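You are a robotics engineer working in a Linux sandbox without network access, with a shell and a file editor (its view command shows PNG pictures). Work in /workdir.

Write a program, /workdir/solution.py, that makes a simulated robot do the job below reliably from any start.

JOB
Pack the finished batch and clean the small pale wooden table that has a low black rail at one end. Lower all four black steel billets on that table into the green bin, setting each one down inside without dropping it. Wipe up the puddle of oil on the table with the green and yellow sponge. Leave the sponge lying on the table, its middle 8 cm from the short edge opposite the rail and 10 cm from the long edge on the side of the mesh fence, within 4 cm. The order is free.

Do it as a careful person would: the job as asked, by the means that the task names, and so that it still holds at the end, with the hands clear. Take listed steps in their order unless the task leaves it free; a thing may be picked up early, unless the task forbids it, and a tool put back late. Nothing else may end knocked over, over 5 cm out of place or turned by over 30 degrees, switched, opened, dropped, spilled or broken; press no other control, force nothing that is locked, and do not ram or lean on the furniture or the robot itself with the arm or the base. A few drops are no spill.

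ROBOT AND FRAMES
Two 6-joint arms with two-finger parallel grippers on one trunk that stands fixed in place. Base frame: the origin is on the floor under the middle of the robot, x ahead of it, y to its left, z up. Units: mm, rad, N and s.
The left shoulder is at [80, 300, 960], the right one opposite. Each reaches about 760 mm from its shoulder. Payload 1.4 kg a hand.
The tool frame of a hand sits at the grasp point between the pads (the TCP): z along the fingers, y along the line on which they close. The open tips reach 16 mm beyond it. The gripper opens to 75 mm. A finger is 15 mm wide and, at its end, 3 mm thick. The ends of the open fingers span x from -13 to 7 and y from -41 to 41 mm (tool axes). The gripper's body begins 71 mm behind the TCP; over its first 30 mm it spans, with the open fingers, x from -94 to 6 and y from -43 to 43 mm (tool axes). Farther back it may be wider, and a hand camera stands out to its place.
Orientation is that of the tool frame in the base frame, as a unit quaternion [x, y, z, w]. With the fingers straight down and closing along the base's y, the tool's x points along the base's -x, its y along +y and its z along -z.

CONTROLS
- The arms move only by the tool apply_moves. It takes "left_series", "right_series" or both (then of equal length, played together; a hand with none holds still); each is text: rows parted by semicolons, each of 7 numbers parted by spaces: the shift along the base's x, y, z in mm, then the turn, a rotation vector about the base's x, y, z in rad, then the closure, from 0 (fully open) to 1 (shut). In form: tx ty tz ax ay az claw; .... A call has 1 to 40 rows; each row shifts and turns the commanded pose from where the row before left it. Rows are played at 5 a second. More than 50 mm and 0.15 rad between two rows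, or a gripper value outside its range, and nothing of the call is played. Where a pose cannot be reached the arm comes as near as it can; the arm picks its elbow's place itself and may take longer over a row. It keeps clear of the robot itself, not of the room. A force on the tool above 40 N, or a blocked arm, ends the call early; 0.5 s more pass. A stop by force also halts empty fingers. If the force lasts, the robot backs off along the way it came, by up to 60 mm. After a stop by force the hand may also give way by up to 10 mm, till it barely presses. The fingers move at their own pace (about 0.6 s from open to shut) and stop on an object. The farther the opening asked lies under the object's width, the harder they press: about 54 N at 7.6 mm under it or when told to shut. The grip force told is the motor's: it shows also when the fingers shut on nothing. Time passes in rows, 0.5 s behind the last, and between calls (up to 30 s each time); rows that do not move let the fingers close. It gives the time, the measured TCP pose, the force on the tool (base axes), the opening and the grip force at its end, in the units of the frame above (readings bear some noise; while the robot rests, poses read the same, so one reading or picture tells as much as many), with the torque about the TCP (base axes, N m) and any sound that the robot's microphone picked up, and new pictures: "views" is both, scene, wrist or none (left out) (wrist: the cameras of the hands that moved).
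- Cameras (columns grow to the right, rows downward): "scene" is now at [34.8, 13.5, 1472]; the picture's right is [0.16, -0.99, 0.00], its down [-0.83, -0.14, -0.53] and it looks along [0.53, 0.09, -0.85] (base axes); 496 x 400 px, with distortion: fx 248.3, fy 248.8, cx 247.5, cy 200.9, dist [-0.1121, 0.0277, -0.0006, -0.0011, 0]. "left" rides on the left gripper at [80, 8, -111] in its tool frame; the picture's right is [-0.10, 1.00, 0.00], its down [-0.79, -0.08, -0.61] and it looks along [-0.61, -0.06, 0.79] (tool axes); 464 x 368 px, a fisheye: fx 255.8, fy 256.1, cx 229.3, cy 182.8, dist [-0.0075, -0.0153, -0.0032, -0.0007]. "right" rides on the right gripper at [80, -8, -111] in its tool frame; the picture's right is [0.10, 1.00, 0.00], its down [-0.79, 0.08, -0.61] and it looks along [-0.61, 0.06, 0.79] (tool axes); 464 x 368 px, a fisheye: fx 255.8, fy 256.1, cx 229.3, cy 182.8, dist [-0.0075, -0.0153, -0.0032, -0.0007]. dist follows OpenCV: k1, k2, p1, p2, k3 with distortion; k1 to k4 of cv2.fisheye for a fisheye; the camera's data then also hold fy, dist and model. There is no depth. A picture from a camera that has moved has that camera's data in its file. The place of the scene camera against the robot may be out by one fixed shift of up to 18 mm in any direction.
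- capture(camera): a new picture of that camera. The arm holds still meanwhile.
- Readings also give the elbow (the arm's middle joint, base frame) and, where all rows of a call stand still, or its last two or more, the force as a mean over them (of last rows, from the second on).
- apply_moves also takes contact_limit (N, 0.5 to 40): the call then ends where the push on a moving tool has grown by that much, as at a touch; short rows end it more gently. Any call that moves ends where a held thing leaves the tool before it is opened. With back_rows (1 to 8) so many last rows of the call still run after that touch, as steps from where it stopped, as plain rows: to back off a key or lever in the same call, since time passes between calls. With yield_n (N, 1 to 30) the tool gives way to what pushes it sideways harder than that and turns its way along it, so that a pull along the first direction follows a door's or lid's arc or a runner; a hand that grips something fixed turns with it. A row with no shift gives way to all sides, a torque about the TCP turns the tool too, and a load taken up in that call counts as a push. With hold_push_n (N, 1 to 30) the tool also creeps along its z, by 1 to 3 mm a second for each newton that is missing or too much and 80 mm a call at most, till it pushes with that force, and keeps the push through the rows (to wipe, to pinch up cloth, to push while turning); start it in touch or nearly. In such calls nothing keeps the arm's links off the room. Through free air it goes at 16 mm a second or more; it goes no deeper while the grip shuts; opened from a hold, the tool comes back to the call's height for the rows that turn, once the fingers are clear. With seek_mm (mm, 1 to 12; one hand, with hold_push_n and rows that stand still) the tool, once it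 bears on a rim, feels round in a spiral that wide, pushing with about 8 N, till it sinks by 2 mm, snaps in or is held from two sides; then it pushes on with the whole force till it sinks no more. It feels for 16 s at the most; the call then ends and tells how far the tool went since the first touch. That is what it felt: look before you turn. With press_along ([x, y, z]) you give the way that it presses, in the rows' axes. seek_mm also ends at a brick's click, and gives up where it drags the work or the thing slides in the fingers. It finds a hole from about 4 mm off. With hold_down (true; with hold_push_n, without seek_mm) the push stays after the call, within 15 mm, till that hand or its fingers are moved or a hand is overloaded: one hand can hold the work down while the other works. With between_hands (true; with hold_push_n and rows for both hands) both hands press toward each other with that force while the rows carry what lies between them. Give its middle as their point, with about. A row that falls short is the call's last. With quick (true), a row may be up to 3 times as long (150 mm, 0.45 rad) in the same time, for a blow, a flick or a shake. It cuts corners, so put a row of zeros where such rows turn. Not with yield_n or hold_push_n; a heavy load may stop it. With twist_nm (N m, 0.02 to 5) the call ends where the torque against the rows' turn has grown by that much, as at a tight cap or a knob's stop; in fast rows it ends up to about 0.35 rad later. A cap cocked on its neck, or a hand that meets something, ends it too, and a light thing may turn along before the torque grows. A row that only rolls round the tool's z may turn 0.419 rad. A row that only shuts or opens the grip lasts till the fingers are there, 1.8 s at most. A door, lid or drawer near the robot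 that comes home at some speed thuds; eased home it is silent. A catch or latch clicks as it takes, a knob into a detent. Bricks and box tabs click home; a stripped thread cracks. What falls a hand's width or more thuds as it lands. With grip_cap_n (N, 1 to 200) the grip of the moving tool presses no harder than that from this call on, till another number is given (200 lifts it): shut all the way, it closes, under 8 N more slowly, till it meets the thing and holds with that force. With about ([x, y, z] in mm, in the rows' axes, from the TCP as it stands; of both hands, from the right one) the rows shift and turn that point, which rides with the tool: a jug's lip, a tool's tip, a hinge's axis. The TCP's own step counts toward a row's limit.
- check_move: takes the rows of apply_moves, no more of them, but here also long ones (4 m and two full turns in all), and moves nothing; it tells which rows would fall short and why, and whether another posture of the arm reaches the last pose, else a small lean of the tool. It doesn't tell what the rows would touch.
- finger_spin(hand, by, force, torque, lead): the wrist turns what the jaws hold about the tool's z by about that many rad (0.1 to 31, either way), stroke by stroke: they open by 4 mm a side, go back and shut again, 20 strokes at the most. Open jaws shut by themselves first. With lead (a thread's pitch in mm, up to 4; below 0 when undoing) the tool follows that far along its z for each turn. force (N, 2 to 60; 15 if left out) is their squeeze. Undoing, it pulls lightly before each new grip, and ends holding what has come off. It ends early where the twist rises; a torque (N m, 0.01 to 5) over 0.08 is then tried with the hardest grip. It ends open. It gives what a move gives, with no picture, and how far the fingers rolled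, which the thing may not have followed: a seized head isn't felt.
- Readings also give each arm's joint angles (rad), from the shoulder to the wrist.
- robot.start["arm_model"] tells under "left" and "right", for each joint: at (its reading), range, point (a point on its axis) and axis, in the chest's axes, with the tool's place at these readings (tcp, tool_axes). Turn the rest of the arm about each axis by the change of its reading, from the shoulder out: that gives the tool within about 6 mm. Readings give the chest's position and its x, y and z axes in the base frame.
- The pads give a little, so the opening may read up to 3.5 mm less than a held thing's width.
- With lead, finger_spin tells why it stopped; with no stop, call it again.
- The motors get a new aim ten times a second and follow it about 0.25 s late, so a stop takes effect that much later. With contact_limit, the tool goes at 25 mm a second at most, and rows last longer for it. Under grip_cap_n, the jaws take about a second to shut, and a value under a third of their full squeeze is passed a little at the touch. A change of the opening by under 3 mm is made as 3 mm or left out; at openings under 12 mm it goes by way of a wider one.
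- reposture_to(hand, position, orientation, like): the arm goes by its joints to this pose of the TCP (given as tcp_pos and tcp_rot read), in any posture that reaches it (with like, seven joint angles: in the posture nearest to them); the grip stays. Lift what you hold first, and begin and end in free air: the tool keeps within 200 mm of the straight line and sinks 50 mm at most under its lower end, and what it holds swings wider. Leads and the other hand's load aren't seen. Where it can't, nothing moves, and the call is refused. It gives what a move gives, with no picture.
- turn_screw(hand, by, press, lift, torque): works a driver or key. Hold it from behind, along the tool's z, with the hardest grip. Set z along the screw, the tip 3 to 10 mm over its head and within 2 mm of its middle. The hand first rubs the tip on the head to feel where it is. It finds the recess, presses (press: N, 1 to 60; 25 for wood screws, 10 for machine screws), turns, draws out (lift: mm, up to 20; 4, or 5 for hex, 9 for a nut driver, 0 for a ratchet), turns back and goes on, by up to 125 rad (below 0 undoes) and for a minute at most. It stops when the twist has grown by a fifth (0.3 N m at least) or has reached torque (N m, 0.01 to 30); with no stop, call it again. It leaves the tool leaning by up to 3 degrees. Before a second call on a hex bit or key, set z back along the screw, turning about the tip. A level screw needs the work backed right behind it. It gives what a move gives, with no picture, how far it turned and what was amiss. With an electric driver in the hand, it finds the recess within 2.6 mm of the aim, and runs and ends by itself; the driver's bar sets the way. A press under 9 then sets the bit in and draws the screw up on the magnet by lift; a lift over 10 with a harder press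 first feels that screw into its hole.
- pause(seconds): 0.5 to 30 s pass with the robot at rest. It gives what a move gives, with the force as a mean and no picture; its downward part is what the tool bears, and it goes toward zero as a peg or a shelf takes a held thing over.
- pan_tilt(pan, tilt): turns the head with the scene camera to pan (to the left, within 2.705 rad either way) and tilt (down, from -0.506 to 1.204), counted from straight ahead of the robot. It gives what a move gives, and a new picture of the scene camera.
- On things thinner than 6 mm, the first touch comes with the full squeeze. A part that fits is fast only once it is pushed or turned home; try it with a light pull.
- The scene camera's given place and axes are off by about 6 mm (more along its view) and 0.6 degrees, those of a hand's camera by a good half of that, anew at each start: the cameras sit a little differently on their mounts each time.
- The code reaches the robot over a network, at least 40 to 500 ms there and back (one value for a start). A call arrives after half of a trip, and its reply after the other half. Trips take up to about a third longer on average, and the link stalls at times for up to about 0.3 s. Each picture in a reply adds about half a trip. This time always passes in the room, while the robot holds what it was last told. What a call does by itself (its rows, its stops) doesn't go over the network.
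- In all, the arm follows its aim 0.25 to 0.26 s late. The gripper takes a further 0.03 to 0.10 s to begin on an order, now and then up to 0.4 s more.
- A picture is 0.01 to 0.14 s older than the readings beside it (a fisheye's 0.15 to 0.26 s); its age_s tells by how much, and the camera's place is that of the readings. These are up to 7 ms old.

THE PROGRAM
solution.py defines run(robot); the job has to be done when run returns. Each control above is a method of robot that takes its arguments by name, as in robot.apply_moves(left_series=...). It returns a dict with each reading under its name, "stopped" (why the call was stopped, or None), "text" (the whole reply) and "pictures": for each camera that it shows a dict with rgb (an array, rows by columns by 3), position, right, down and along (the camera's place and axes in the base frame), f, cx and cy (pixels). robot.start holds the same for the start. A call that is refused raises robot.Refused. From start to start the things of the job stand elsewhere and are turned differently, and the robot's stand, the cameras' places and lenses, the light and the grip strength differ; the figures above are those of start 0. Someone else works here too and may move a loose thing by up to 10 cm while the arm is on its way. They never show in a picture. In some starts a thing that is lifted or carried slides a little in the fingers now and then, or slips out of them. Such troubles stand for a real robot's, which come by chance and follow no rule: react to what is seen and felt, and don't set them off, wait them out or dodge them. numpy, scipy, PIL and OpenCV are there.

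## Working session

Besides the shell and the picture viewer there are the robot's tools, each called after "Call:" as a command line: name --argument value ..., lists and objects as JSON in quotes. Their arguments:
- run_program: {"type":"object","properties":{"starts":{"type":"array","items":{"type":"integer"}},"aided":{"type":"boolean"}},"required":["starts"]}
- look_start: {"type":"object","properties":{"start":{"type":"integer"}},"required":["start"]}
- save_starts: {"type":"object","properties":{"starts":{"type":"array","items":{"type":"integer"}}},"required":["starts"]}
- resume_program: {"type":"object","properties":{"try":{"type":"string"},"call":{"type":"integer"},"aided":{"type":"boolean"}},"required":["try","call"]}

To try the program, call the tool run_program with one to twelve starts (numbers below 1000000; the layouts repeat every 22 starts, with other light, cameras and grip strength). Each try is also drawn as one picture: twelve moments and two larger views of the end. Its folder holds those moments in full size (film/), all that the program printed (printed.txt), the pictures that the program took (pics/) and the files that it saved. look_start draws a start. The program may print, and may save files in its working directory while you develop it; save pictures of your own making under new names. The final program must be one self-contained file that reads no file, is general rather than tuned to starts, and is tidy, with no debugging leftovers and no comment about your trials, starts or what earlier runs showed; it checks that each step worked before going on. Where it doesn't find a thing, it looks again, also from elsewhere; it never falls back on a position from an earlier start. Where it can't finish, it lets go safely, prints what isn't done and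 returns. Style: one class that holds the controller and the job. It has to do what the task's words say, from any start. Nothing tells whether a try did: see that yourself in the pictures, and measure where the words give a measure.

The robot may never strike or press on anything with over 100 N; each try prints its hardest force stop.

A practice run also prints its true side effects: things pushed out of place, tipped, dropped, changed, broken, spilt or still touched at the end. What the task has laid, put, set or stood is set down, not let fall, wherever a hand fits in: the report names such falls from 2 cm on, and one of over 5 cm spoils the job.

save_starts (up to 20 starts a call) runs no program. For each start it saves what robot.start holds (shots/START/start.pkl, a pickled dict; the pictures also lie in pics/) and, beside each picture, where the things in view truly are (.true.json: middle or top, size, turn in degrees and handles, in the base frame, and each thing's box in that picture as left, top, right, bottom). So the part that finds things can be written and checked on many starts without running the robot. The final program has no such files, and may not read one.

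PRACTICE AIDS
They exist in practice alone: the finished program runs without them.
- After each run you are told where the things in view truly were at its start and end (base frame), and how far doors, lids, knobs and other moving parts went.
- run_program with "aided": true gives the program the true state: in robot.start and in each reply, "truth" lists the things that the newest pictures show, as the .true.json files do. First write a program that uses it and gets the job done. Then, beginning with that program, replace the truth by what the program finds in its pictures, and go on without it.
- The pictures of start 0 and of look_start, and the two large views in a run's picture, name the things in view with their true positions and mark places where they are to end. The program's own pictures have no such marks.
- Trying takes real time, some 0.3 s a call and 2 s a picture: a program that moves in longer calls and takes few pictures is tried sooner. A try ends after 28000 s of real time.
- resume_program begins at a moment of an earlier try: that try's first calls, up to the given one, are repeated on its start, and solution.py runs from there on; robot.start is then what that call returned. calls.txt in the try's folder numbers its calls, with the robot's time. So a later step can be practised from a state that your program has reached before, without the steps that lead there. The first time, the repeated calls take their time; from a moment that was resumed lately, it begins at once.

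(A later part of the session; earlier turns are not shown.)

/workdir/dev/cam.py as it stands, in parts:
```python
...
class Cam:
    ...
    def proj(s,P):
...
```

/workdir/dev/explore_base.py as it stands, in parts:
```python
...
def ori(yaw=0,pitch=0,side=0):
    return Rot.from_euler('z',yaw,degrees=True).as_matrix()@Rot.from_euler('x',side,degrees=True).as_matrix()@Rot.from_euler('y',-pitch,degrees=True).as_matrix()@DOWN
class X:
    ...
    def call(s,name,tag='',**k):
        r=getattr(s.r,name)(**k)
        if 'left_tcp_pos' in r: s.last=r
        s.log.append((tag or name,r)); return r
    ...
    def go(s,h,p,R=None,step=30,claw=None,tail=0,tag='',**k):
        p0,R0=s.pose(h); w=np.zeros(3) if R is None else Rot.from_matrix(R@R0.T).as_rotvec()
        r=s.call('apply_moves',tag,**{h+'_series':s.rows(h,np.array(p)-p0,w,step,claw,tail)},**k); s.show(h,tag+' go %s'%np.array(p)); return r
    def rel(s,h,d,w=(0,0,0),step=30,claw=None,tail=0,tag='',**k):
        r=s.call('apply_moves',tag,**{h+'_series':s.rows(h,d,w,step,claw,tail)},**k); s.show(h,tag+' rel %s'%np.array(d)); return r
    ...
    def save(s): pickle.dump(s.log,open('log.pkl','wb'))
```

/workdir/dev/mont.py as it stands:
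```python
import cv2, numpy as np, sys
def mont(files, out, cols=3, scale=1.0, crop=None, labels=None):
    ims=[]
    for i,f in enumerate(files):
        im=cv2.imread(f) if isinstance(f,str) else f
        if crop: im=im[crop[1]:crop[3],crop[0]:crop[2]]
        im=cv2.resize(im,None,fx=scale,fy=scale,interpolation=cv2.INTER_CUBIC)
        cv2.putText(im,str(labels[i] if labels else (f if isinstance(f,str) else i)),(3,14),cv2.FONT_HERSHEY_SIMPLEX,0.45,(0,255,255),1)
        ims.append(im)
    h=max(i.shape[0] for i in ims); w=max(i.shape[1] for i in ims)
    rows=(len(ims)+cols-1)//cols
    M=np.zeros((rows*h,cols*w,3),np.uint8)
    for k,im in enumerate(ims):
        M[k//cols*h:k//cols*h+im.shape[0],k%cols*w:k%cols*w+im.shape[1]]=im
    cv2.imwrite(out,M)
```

View /workdir/dev/m0.png

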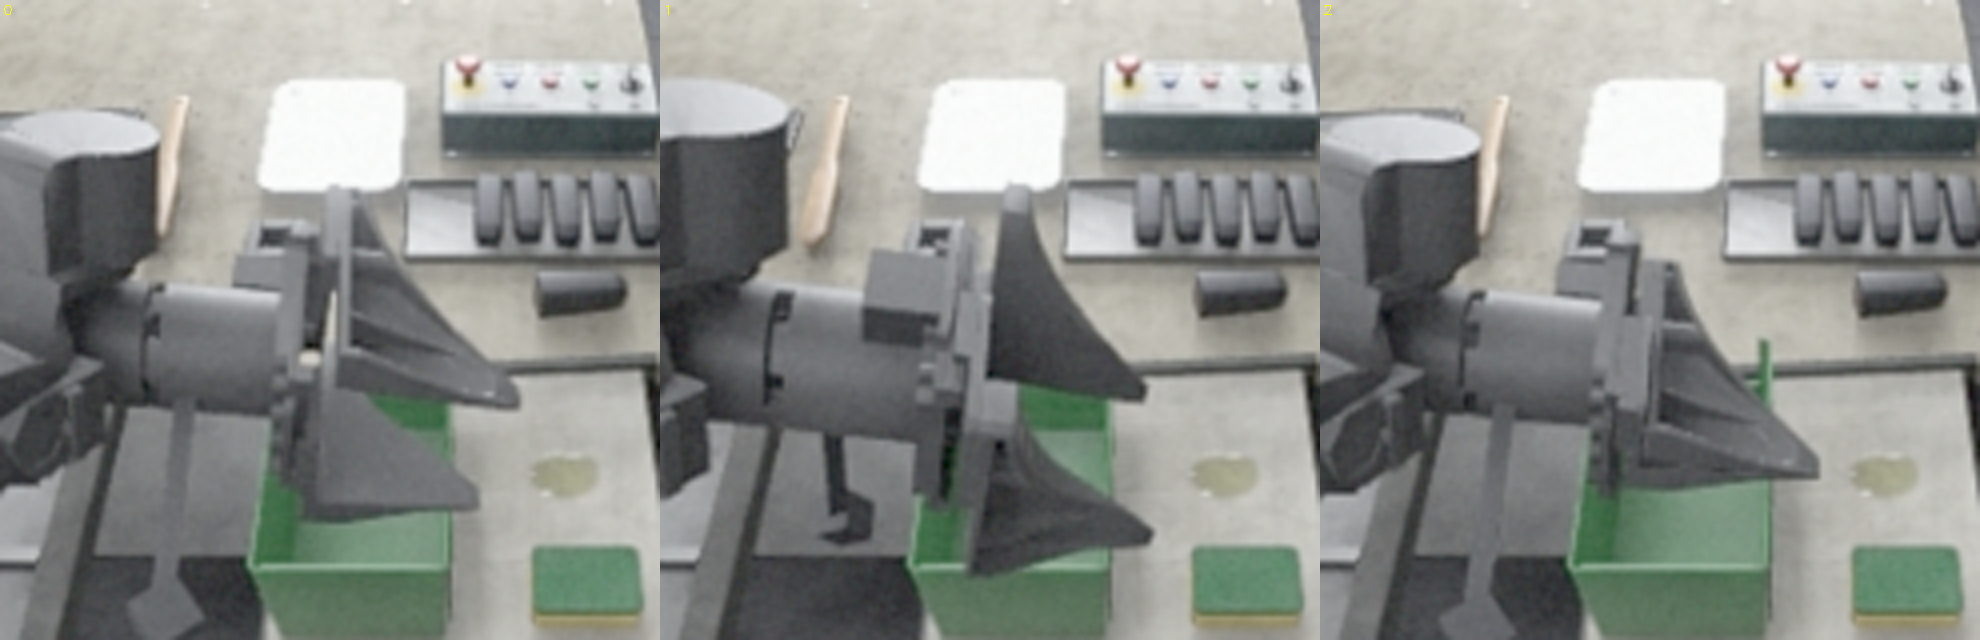

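View /workdir/dev/m1.png

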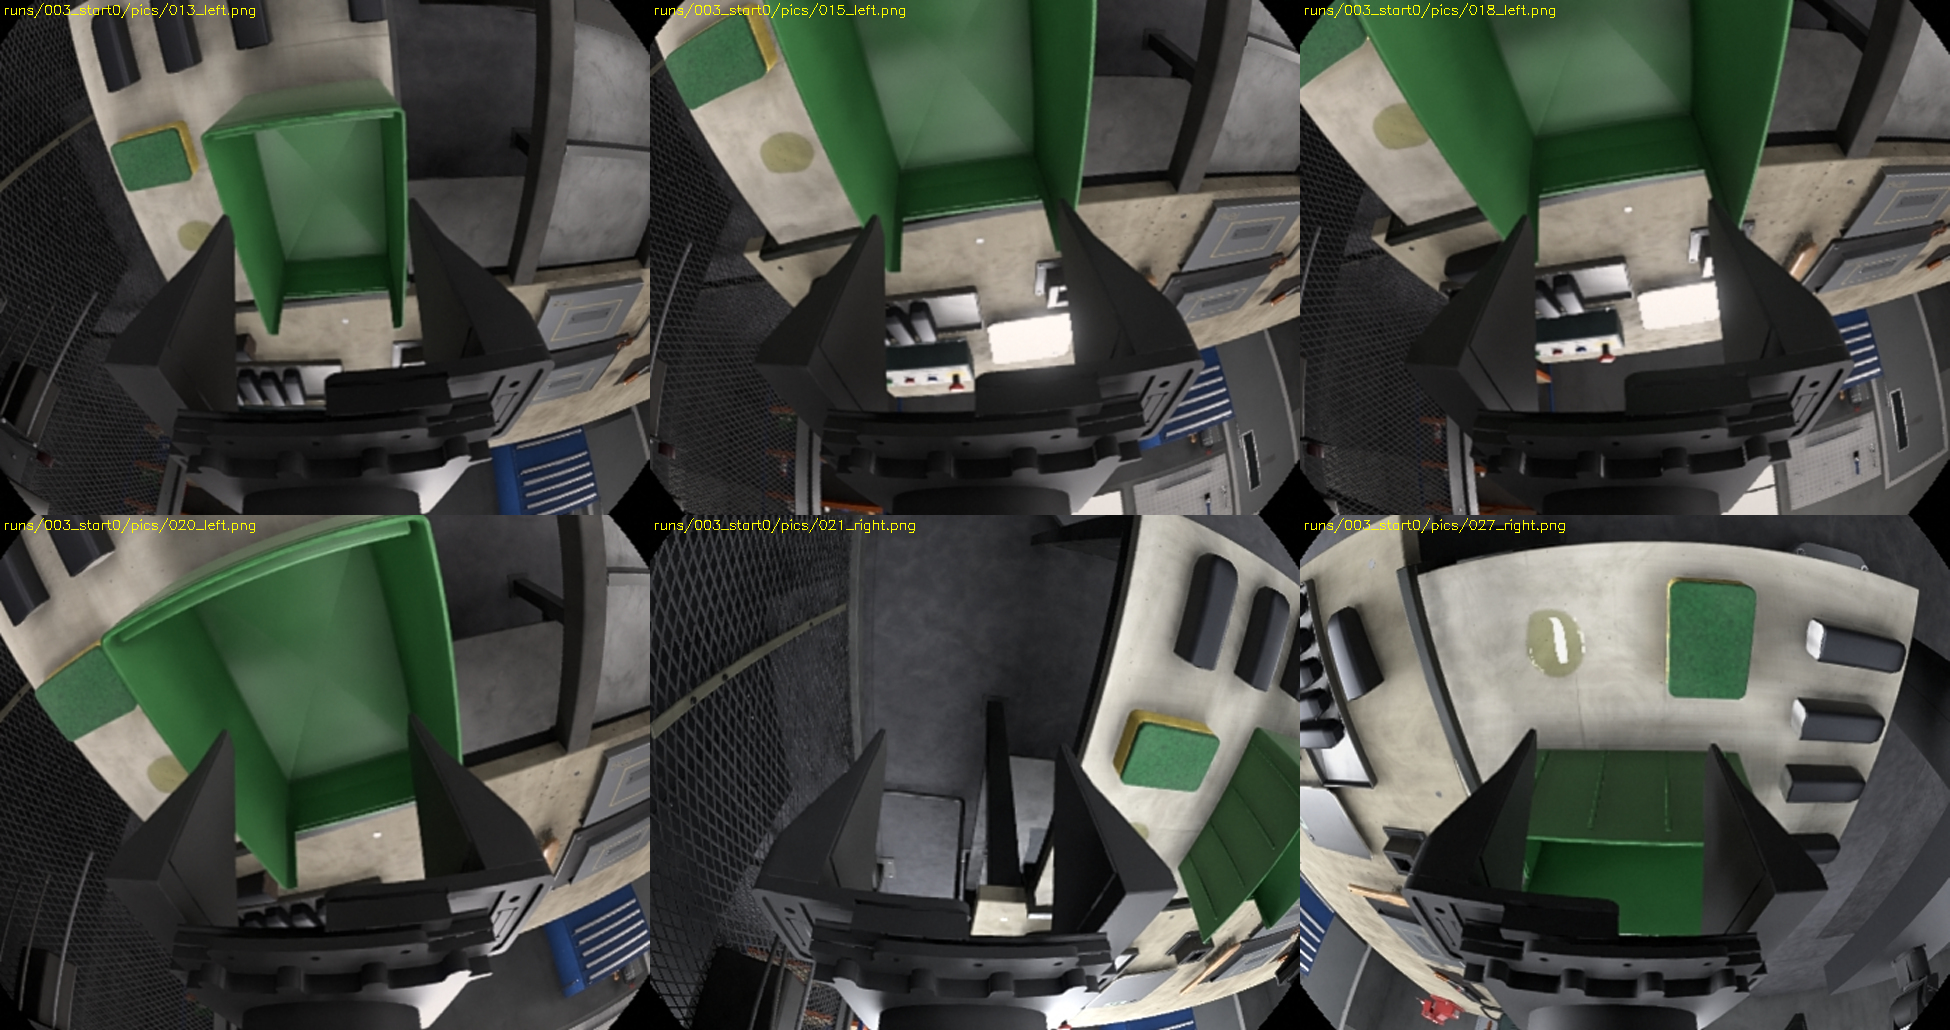

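```bash
cd /workdir; cat > dev/kin.py <<'E'
import numpy as np
from scipy.spatial.transform import Rotation as Rot
class Arm:
    def __init__(s,m,chest=(0,0,960)):
        s.idx=[i for i in range(7) if np.linalg.norm(m['axis'][i])>.5]
        s.q0=np.array(m['at'])[s.idx]; s.rng=np.array(m['range'])[s.idx]
        s.pt=np.array(m['point'])[s.idx]+chest; s.ax=np.array(m['axis'])[s.idx]; s.ax/=np.linalg.norm(s.ax,axis=1)[:,None]
        s.tcp=np.array(m['tcp'])+chest; u,_,vt=np.linalg.svd(np.array(m['tool_axes']).T); s.R=u@vt
    def fk(s,q,jac=False):
        R=np.eye(3); t=np.zeros(3); A=[];P=[]
        for i in range(6):
            a=s.ax[i]; A.append(R@a); P.append(R@s.pt[i]+t)
            K=np.array([[0,-a[2],a[1]],[a[2],0,-a[0]],[-a[1],a[0],0]]); d=q[i]-s.q0[i]
            Ri=np.eye(3)+np.sin(d)*K+(1-np.cos(d))*K@K
            t=t+R@(s.pt[i]-Ri@s.pt[i]); R=R@Ri
        p=R@s.tcp+t
        if not jac: return p,R@s.R
        A=np.array(A);P=np.array(P)
        return p,R@s.R,np.vstack([np.cross(A,p-P).T,A.T])
    def ik(s,p,R,q=None,margin=0.04):
        lo=s.rng[:,0]+margin; hi=s.rng[:,1]-margin; lo[2]=0.3
        q=s.q0.copy() if q is None else np.array(q,float)
        for _ in range(40):
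            pp,RR,J=s.fk(q,True); e=np.r_[p-pp,200*Rot.from_matrix(R@RR.T).as_rotvec()]; J[3:]*=200
            if np.linalg.norm(e)<.2: break
            dq=np.linalg.solve(J.T@J+25*np.eye(6),J.T@e); dq*=min(1,.4/np.abs(dq).max())
            q=np.clip(q+dq,lo,hi)
        return q,np.linalg.norm(e)
E
cat > dev/t3.py <<'E'
import sys; sys.path.insert(0,'dev')
from cam import *; from kin import *; from explore_base import ori
L=pickle.load(open('runs/003_start0/log.pkl','rb'))
for h in ('left','right'):
    A=Arm(L[0][1]['arm_model'][h])
    print(h,[ (A.fk(np.array(r[h+'_joint angles'])[A.idx])[0]-r[h+'_tcp_pos']).round(1).tolist() for t,r in L if 'time' in r][::3])
A=Arm(L[0][1]['arm_model']['left'])
for yaw in (0,-25,90,-90):
  for y in (115,80,30):
    out=[]
    for x in (450,475,500,530,560,585,635):
        for pitch in range(0,60,2):
            q,e=A.ik(np.array([x,y,746.]),Rot.from_euler('y',-pitch,degrees=True).as_matrix()@ori(yaw))
            if e<1: break
        out.append((x,pitch))
    print(yaw,y,out)
E
python3 dev/t3.py
cat dev/explore_base.py > solution.py; cat >> solution.py <<'E'
def run(robot):
    x=X(robot)
    try:
        x.call('pan_tilt',pan=0,tilt=0.9)
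        x.go('right',[400,-200,950],ori())
        x.go('right',[400,-110,880],ori(30,5))
        x.go('right',[440,-90,800],ori(70,10),tail=2,views='wrist')
        for c in (0.25,0.55,0.8,1): x.rel('right',[0,0,0],claw=c,tail=4,views='wrist',tag='claw')
        x.go('right',[400,-200,900],ori(30,5),claw=0)
        x.go('right',[380,-300,900],ori())
        x.go('left',[330,250,1000],ori())
        x.go('left',[300,100,1100],ori(side=-60))
        # tool z to the right, rolled in steps, close to the head
        for roll in (37,0,-53,-100,-53,0,80,110):
            x.go('left',[250,-40,1210],ori(side=-90)@Rot.from_euler('z',roll,degrees=True).as_matrix(),tail=2,views='scene',tag='roll%d'%roll)
    finally: x.save()
E
```

```text
left [[0.1, 0.2, -0.2], [-0.2, -0.0, -0.5], [0.0, 0.3, 0.5], [-0.2, 0.2, -0.2], [0.6, 0.2, 0.4]]
right [[-0.3, -0.5, -0.5], [-0.4, -0.0, -0.5], [-0.4, 0.1, -0.5], [-0.3, 0.1, -0.5], [-0.4, 0.0, 0.1]]
0 115 [(450, 0), (475, 0), (500, 0), (530, 4), (560, 10), (585, 16), (635, 28)]
0 80 [(450, 0), (475, 0), (500, 0), (530, 8), (560, 14), (585, 20), (635, 32)]
0 30 [(450, 0), (475, 0), (500, 6), (530, 14), (560, 20), (585, 26), (635, 38)]
-25 115 [(450, 0), (475, 0), (500, 0), (530, 4), (560, 12), (585, 18), (635, 30)]
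-25 80 [(450, 0), (475, 0), (500, 2), (530, 8), (560, 16), (585, 22), (635, 34)]
-25 30 [(450, 0), (475, 2), (500, 8), (530, 14), (560, 22), (585, 28), (635, 40)]
90 115 [(450, 0), (475, 0), (500, 0), (530, 0), (560, 0), (585, 2), (635, 14)]
90 80 [(450, 0), (475, 0), (500, 0), (530, 0), (560, 0), (585, 6), (635, 18)]
90 30 [(450, 58), (475, 54), (500, 48), (530, 0), (560, 4), (585, 10), (635, 22)]
-90 115 [(450, 0), (475, 0), (500, 0), (530, 0), (560, 4), (585, 10), (635, 22)]
-90 80 [(450, 0), (475, 0), (500, 0), (530, 2), (560, 10), (585, 16), (635, 28)]
-90 30 [(450, 0), (475, 0), (500, 2), (530, 10), (560, 16), (585, 22), (635, 36)]
```

Call:
run_program --starts '[0]'

```text
start 0: the program ran to its end; ended at 47 s after 20 calls; force stops 0; side effects: sponge was laid on the spill, not wiped over it; picture: runs/004_start0/film.png
truly, at the start (base frame, mm): ground steel billet middle [319.0, -117.0, 736.0], turned 90.0 degrees; pass bin middle [530.0, 80.0, 782.0], turned 90.0 degrees; ground steel billet middle [321.0, -41.0, 736.0], turned 90.0 degrees; ground steel billet middle [316.0, 36.0, 736.0], turned 90.0 degrees; ground steel billet middle [306.0, 143.0, 736.0], turned 90.0 degrees; sponge middle [460.0, -110.0, 736.0]; billet table top [455.0, -12.0, 720.0], turned 90.0 degrees; short T-handle hex key middle [631.0, -458.0, 902.0], turned 125.0 degrees; bent T-handle hex key middle [687.0, -460.0, 872.0], turned 110.0 degrees; crumpled white rag middle [608.0, -525.0, 1040.0], its own corners [[645.0, -573.0, 1012.0], [654.0, -511.0, 1016.0], [584.0, -498.0, 1012.0], [573.0, -541.0, 1018.0]], 43% lying open; spare clamp jaw middle [581.0, -472.0, 1141.0], turned 88.0 degrees; long T-handle hex key middle [759.0, -453.0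, 827.0], turned 102.0 degrees; spare clamp jaw middle [611.0, -515.0, 1156.0], turned 98.0 degrees
truly, at the end (base frame, mm): ground steel billet middle [319.0, -117.0, 736.0], turned 90.0 degrees; pass bin middle [530.0, 80.0, 782.0], turned 90.0 degrees; ground steel billet middle [321.0, -41.0, 736.0], turned 90.0 degrees; ground steel billet middle [316.0, 36.0, 736.0], turned 90.0 degrees; ground steel billet middle [306.0, 143.0, 736.0], turned 90.0 degrees; sponge middle [460.0, -110.0, 736.0]; billet table top [455.0, -12.0, 720.0], turned 90.0 degrees; short T-handle hex key middle [631.0, -458.0, 902.0], turned 125.0 degrees; crumpled white rag middle [608.0, -525.0, 1040.0], its own corners [[645.0, -573.0, 1012.0], [654.0, -511.0, 1016.0], [584.0, -498.0, 1012.0], [573.0, -541.0, 1018.0]], 43% lying open; spare clamp jaw middle [581.0, -472.0, 1141.0], turned 88.0 degrees; bent T-handle hex key middle [687.0, -460.0, 872.0], turned 110.0 degrees; spare clamp jaw middle [611.0, -515.0, 1156.0], turned 98.0 degrees; spare clamp jaw middle [592.0, -560.0, 1152.0], turned 125.0 degrees; long T-handle hex key middle [759.0, -453.0, 827.0], turned 102.0 degrees
8, -0.688] None
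claw rel [0 0 0] t 17.6 right [441.  -90.6 798.4] rv [ 5.6 -8.7 69.9] F [-2.5, -2.3, 1.8] T [-0.01, -0.04, -0.09] op 0.0 41.7 q [0.527, 0.782, 0.0, 1.456, 0.77, 1.468, -0.689] None
 go [ 400 -200  900] t 20.0 right [ 400.1 -196.9  893.3] rv [ 2.  -4.8 31. ] F [5.8, 2.3, 0.3] T [0.05, -0.04, 0.05] op 74.9 0.0 q [0.309, 0.443, 0.0, 1.614, 0.998, 1.541, -0.232] None
 go [ 380 -300  900] t 22.0 right [ 380.9 -301.2  899.3] rv [-0.2  0.5 -0.1] F [6.4, -0.2, 0.4] T [0.06, 0.01, 0.06] op 74.9 0.1 q [-0.002, 0.4, 0.0, 1.667, 1.084, 1.574, 0.0] None
 go [ 330  250 1000] t 23.9 left [329.5 251.4 996.2] rv [ 0.   0.8 -0.1] F [0.1, 0.5, -2.0] T [-0.02, -0.05, -0.03] op 74.9 0.1 q [0.152, 0.185, 0.0, 1.56, 1.408, 1.569, 0.15] None
 go [ 300  100 1100] t 26.8 left [ 303.4  101.1 1101.8] rv [-59.3  -0.5   0.7] F [5.7, 2.2, 2.7] T [0.11, 0.0, -0.01] op 74.9 0.1 q [0.19, -0.014, 0.0, 1.696, 1.127, 0.569, 0.387] None
roll37 go [ 250  -40 1210] t 29.5 left [ 246.3  -39.5 1213.9] rv [-87.4 -28.9 -29.5] F [-0.8, 2.0, 0.0] T [-0.03, 0.02, -0.02] op 74.9 0.1 q [0.661, -0.241, 0.0, 1.969, -0.175, 0.651, 0.935] None
roll0 go [ 250  -40 1210] t 32.3 left [ 248.6  -42.2 1212.2] rv [-90.   -0.9  -0.6] F [-1.0, -0.6, 2.0] T [0.03, 0.0, -0.02] op 74.9 0.1 q [0.648, -0.209, 0.0, 2.04, -0.262, 0.649, 1.555] None
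roll-53 go [ 250  -40 1210] t 34.5 left [ 252.4  -42.2 1205.2] rv [-86.5  22.5  23. ] F [-0.1, 1.0, -0.4] T [-0.02, -0.04, -0.01] op 74.9 0.3 q [0.649, -0.208, 0.0, 2.129, -0.311, 0.648, 2.049] None
roll-100 go [ 250  -40 1210] t 35.9 left [ 253.6  -42.1 1199.4] rv [-84.1  24.1  25.4] F [-0.2, -0.3, -3.4] T [-0.01, -0.06, 0.0] op 74.9 0.1 q [0.648, -0.208, 0.0, 2.117, -0.239, 0.646, 2.047] None
roll-53 go [ 250  -40 1210] t 37.3 left [ 253.1  -40.9 1202.9] rv [-83.   25.2  26.1] F [-1.7, -0.8, -2.3] T [-0.02, -0.03, 0.04] op 74.9 0.3 q [0.642, -0.209, 0.0, 2.093, -0.188, 0.635, 2.051] None
roll0 go [ 250  -40 1210] t 40.0 left [ 250.3  -39.4 1210.2] rv [-89.7   1.    0.9] F [-0.7, 0.1, -1.7] T [0.05, 0.1, 0.01] op 74.9 0.0 q [0.637, -0.209, 0.0, 2.049, -0.26, 0.637, 1.583] None
roll80 go [ 250  -40 1210] t 44.0 left [ 251.7  -39.9 1212.7] rv [-74.  -62.3 -63. ] F [1.0, -0.6, -0.2] T [-0.06, 0.0, -0.03] op 74.9 0.1 q [0.714, -0.297, 0.0, 1.937, -0.077, 0.702, 0.162] None
roll110 go [ 250  -40 1210] t 46.6 left [ 249.4  -39.7 1213.2] rv [-58.4 -83.9 -83.8] F [2.3, -0.6, 1.8] T [-0.01, 0.03, -0.06] op 74.9 0.0 q [0.785, -0.372, 0.0, 1.99, -0.047, 0.787, -0.353] None
```

```bash
cd /workdir; ls runs/004_start0/pics | grep png | tr '\n' ' '; cat > dev/t4.py <<'E'
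import sys; sys.path.insert(0,'dev')
from cam import *; from mont import mont
L=pickle.load(open('runs/004_start0/log.pkl','rb'))
ims=[]
for t,r in L:
    if t in('roll37','roll0','roll110'):
        p=np.array(r['left_tcp_pos']);R=Rot.from_quat(r['left_tcp_rot']).as_matrix()
        pic=r['pictures']['scene']; c=Cam(pic); im=(255*(pic['rgb'][...,::-1]/255.)**.55).astype('uint8')
        a,b=np.meshgrid(np.arange(130,-130,-.5),np.arange(-200,40,.5),indexing='ij')
        P=np.stack([a,0*a,b],-1) if t!='roll110' else np.stack([0*a,a,b],-1)
        uv=c.proj(P@R.T+p).astype(np.float32); o=cv2.remap(im,uv[...,0],uv[...,1],cv2.INTER_CUBIC)
        for k in range(-200,40,20): cv2.line(o,((k+200)*2,0),((k+200)*2,6 if k else 520),(0,0,255))
        for k in range(-120,130,20): cv2.line(o,(0,(130-k)*2),(6 if k else 480,(130-k)*2),(0,0,255))
        print(t,(c.p-p)@R); ims.append(o)
mont(ims,'dev/m0.png',cols=4)
ims=[(255*(r['pictures']['right']['rgb'][...,::-1]/255.)**.55).astype('uint8') for t,r in L if 'right' in r['pictures']][1:]
print([r['right_opening'] for t,r in L if 'right' in r['pictures']])
mont([ims[0],ims[2],ims[4]],'dev/m1.png',cols=2,scale=2)
E
python3 dev/t4.py
```

```text
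000_left.png 000_right.png 000_scene.png 001_scene.png 004_right.png 006_right.png 007_right.png 008_right.png 010_right.png 016_scene.png 017_scene.png 018_scene.png 019_scene.png 020_scene.png 021_scene.png 022_scene.png 023_scene.png roll37 [  -0.84791124 -335.71938337  -34.34816845]
roll0 [ 199.48129253 -272.6258667   -42.87097778]
roll0 [ 211.66122918 -266.54347807  -40.72589299]
roll110 [-322.42143957  -99.87940878  -40.1098368 ]
[74.9, 74.9, 56.0, 33.9, 15.0, 0.0]
```

View /workdir/dev/m0.png

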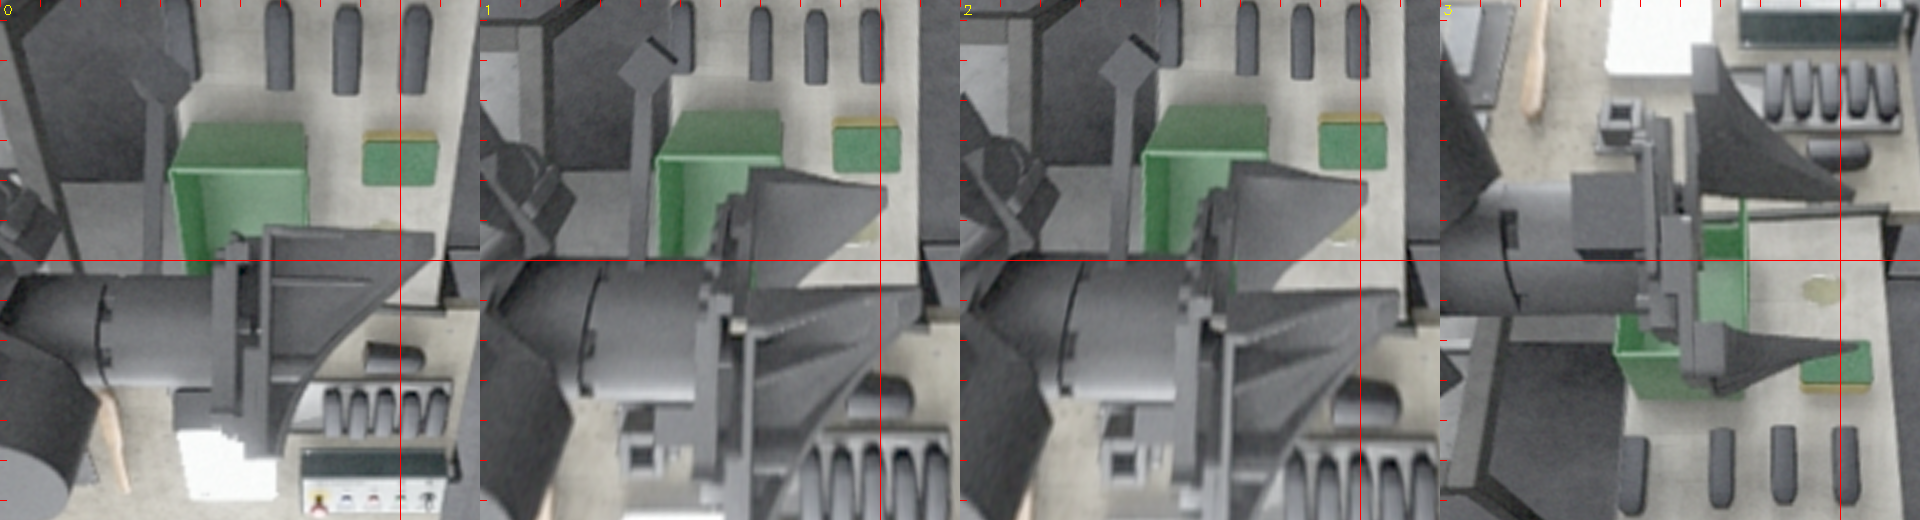

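View /workdir/dev/m1.png

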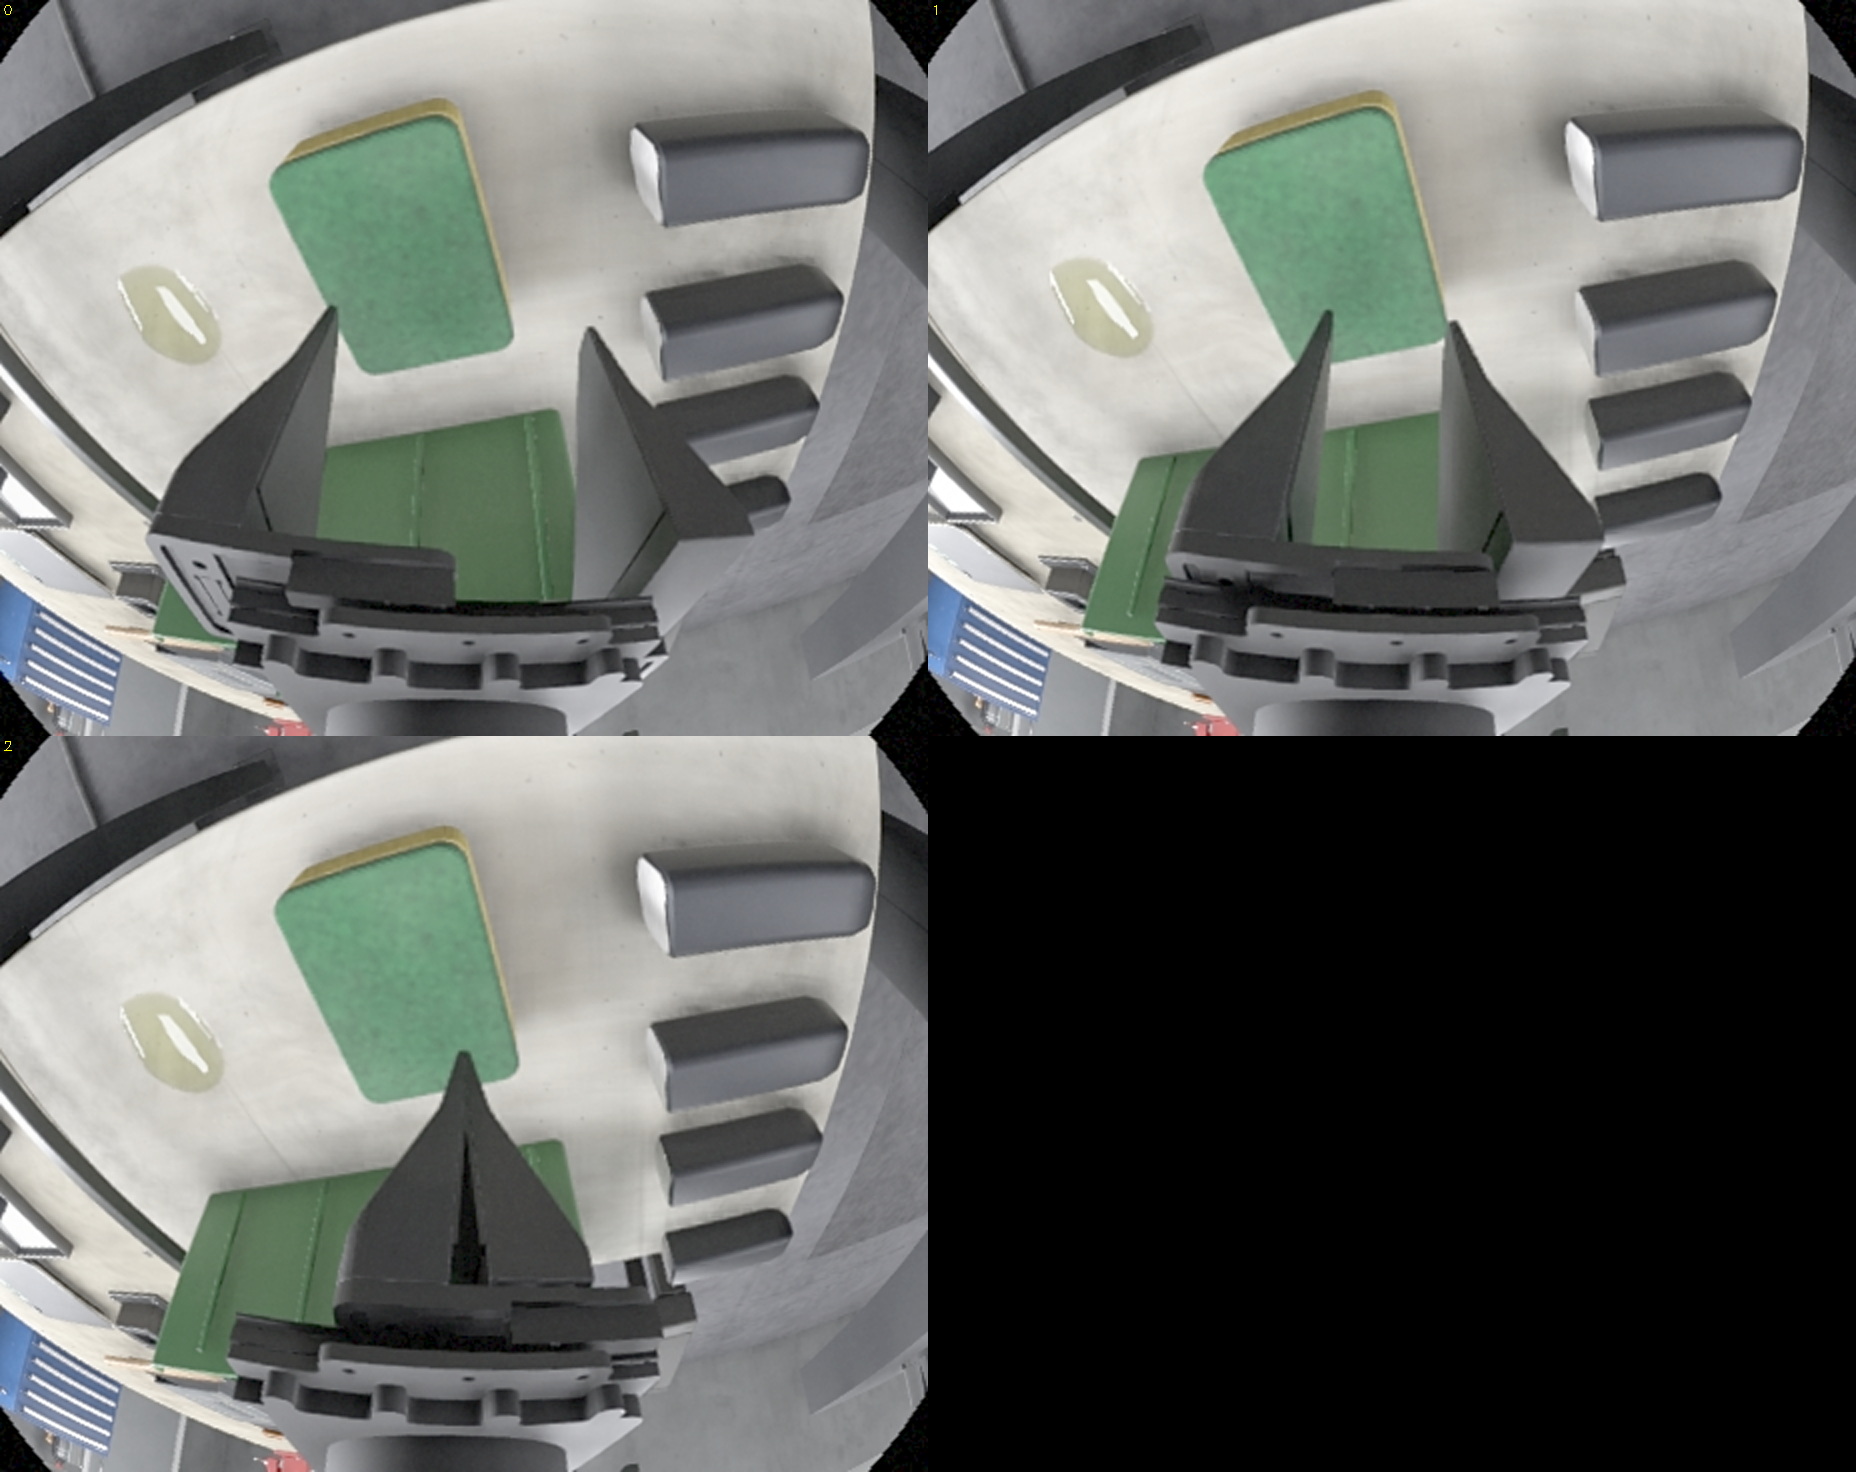

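```bash
cd /workdir
python3 -c "
import sys; sys.path.insert(0,'dev')
from mont import *
g=lambda f,c:cv2.resize((255*(cv2.imread(f)/255.)**0.6).astype('uint8')[c[1]:c[3],c[0]:c[2]],(600,600),interpolation=cv2.INTER_CUBIC)
P='runs/003_start0/pics/'
mont([g('shots/0/pics/000_left.png',(0,0,200,200)),g('shots/0/pics/000_right.png',(290,0,464,174)),g(P+'013_left.png',(120,45,320,245)),g(P+'027_right.png',(20,20,170,170)),g(P+'027_right.png',(330,30,464,164)),g('shots/5/pics/000_scene.png',(185,135,345,295))],'dev/m0.png',cols=3)
"
```

```text
(no output)
```

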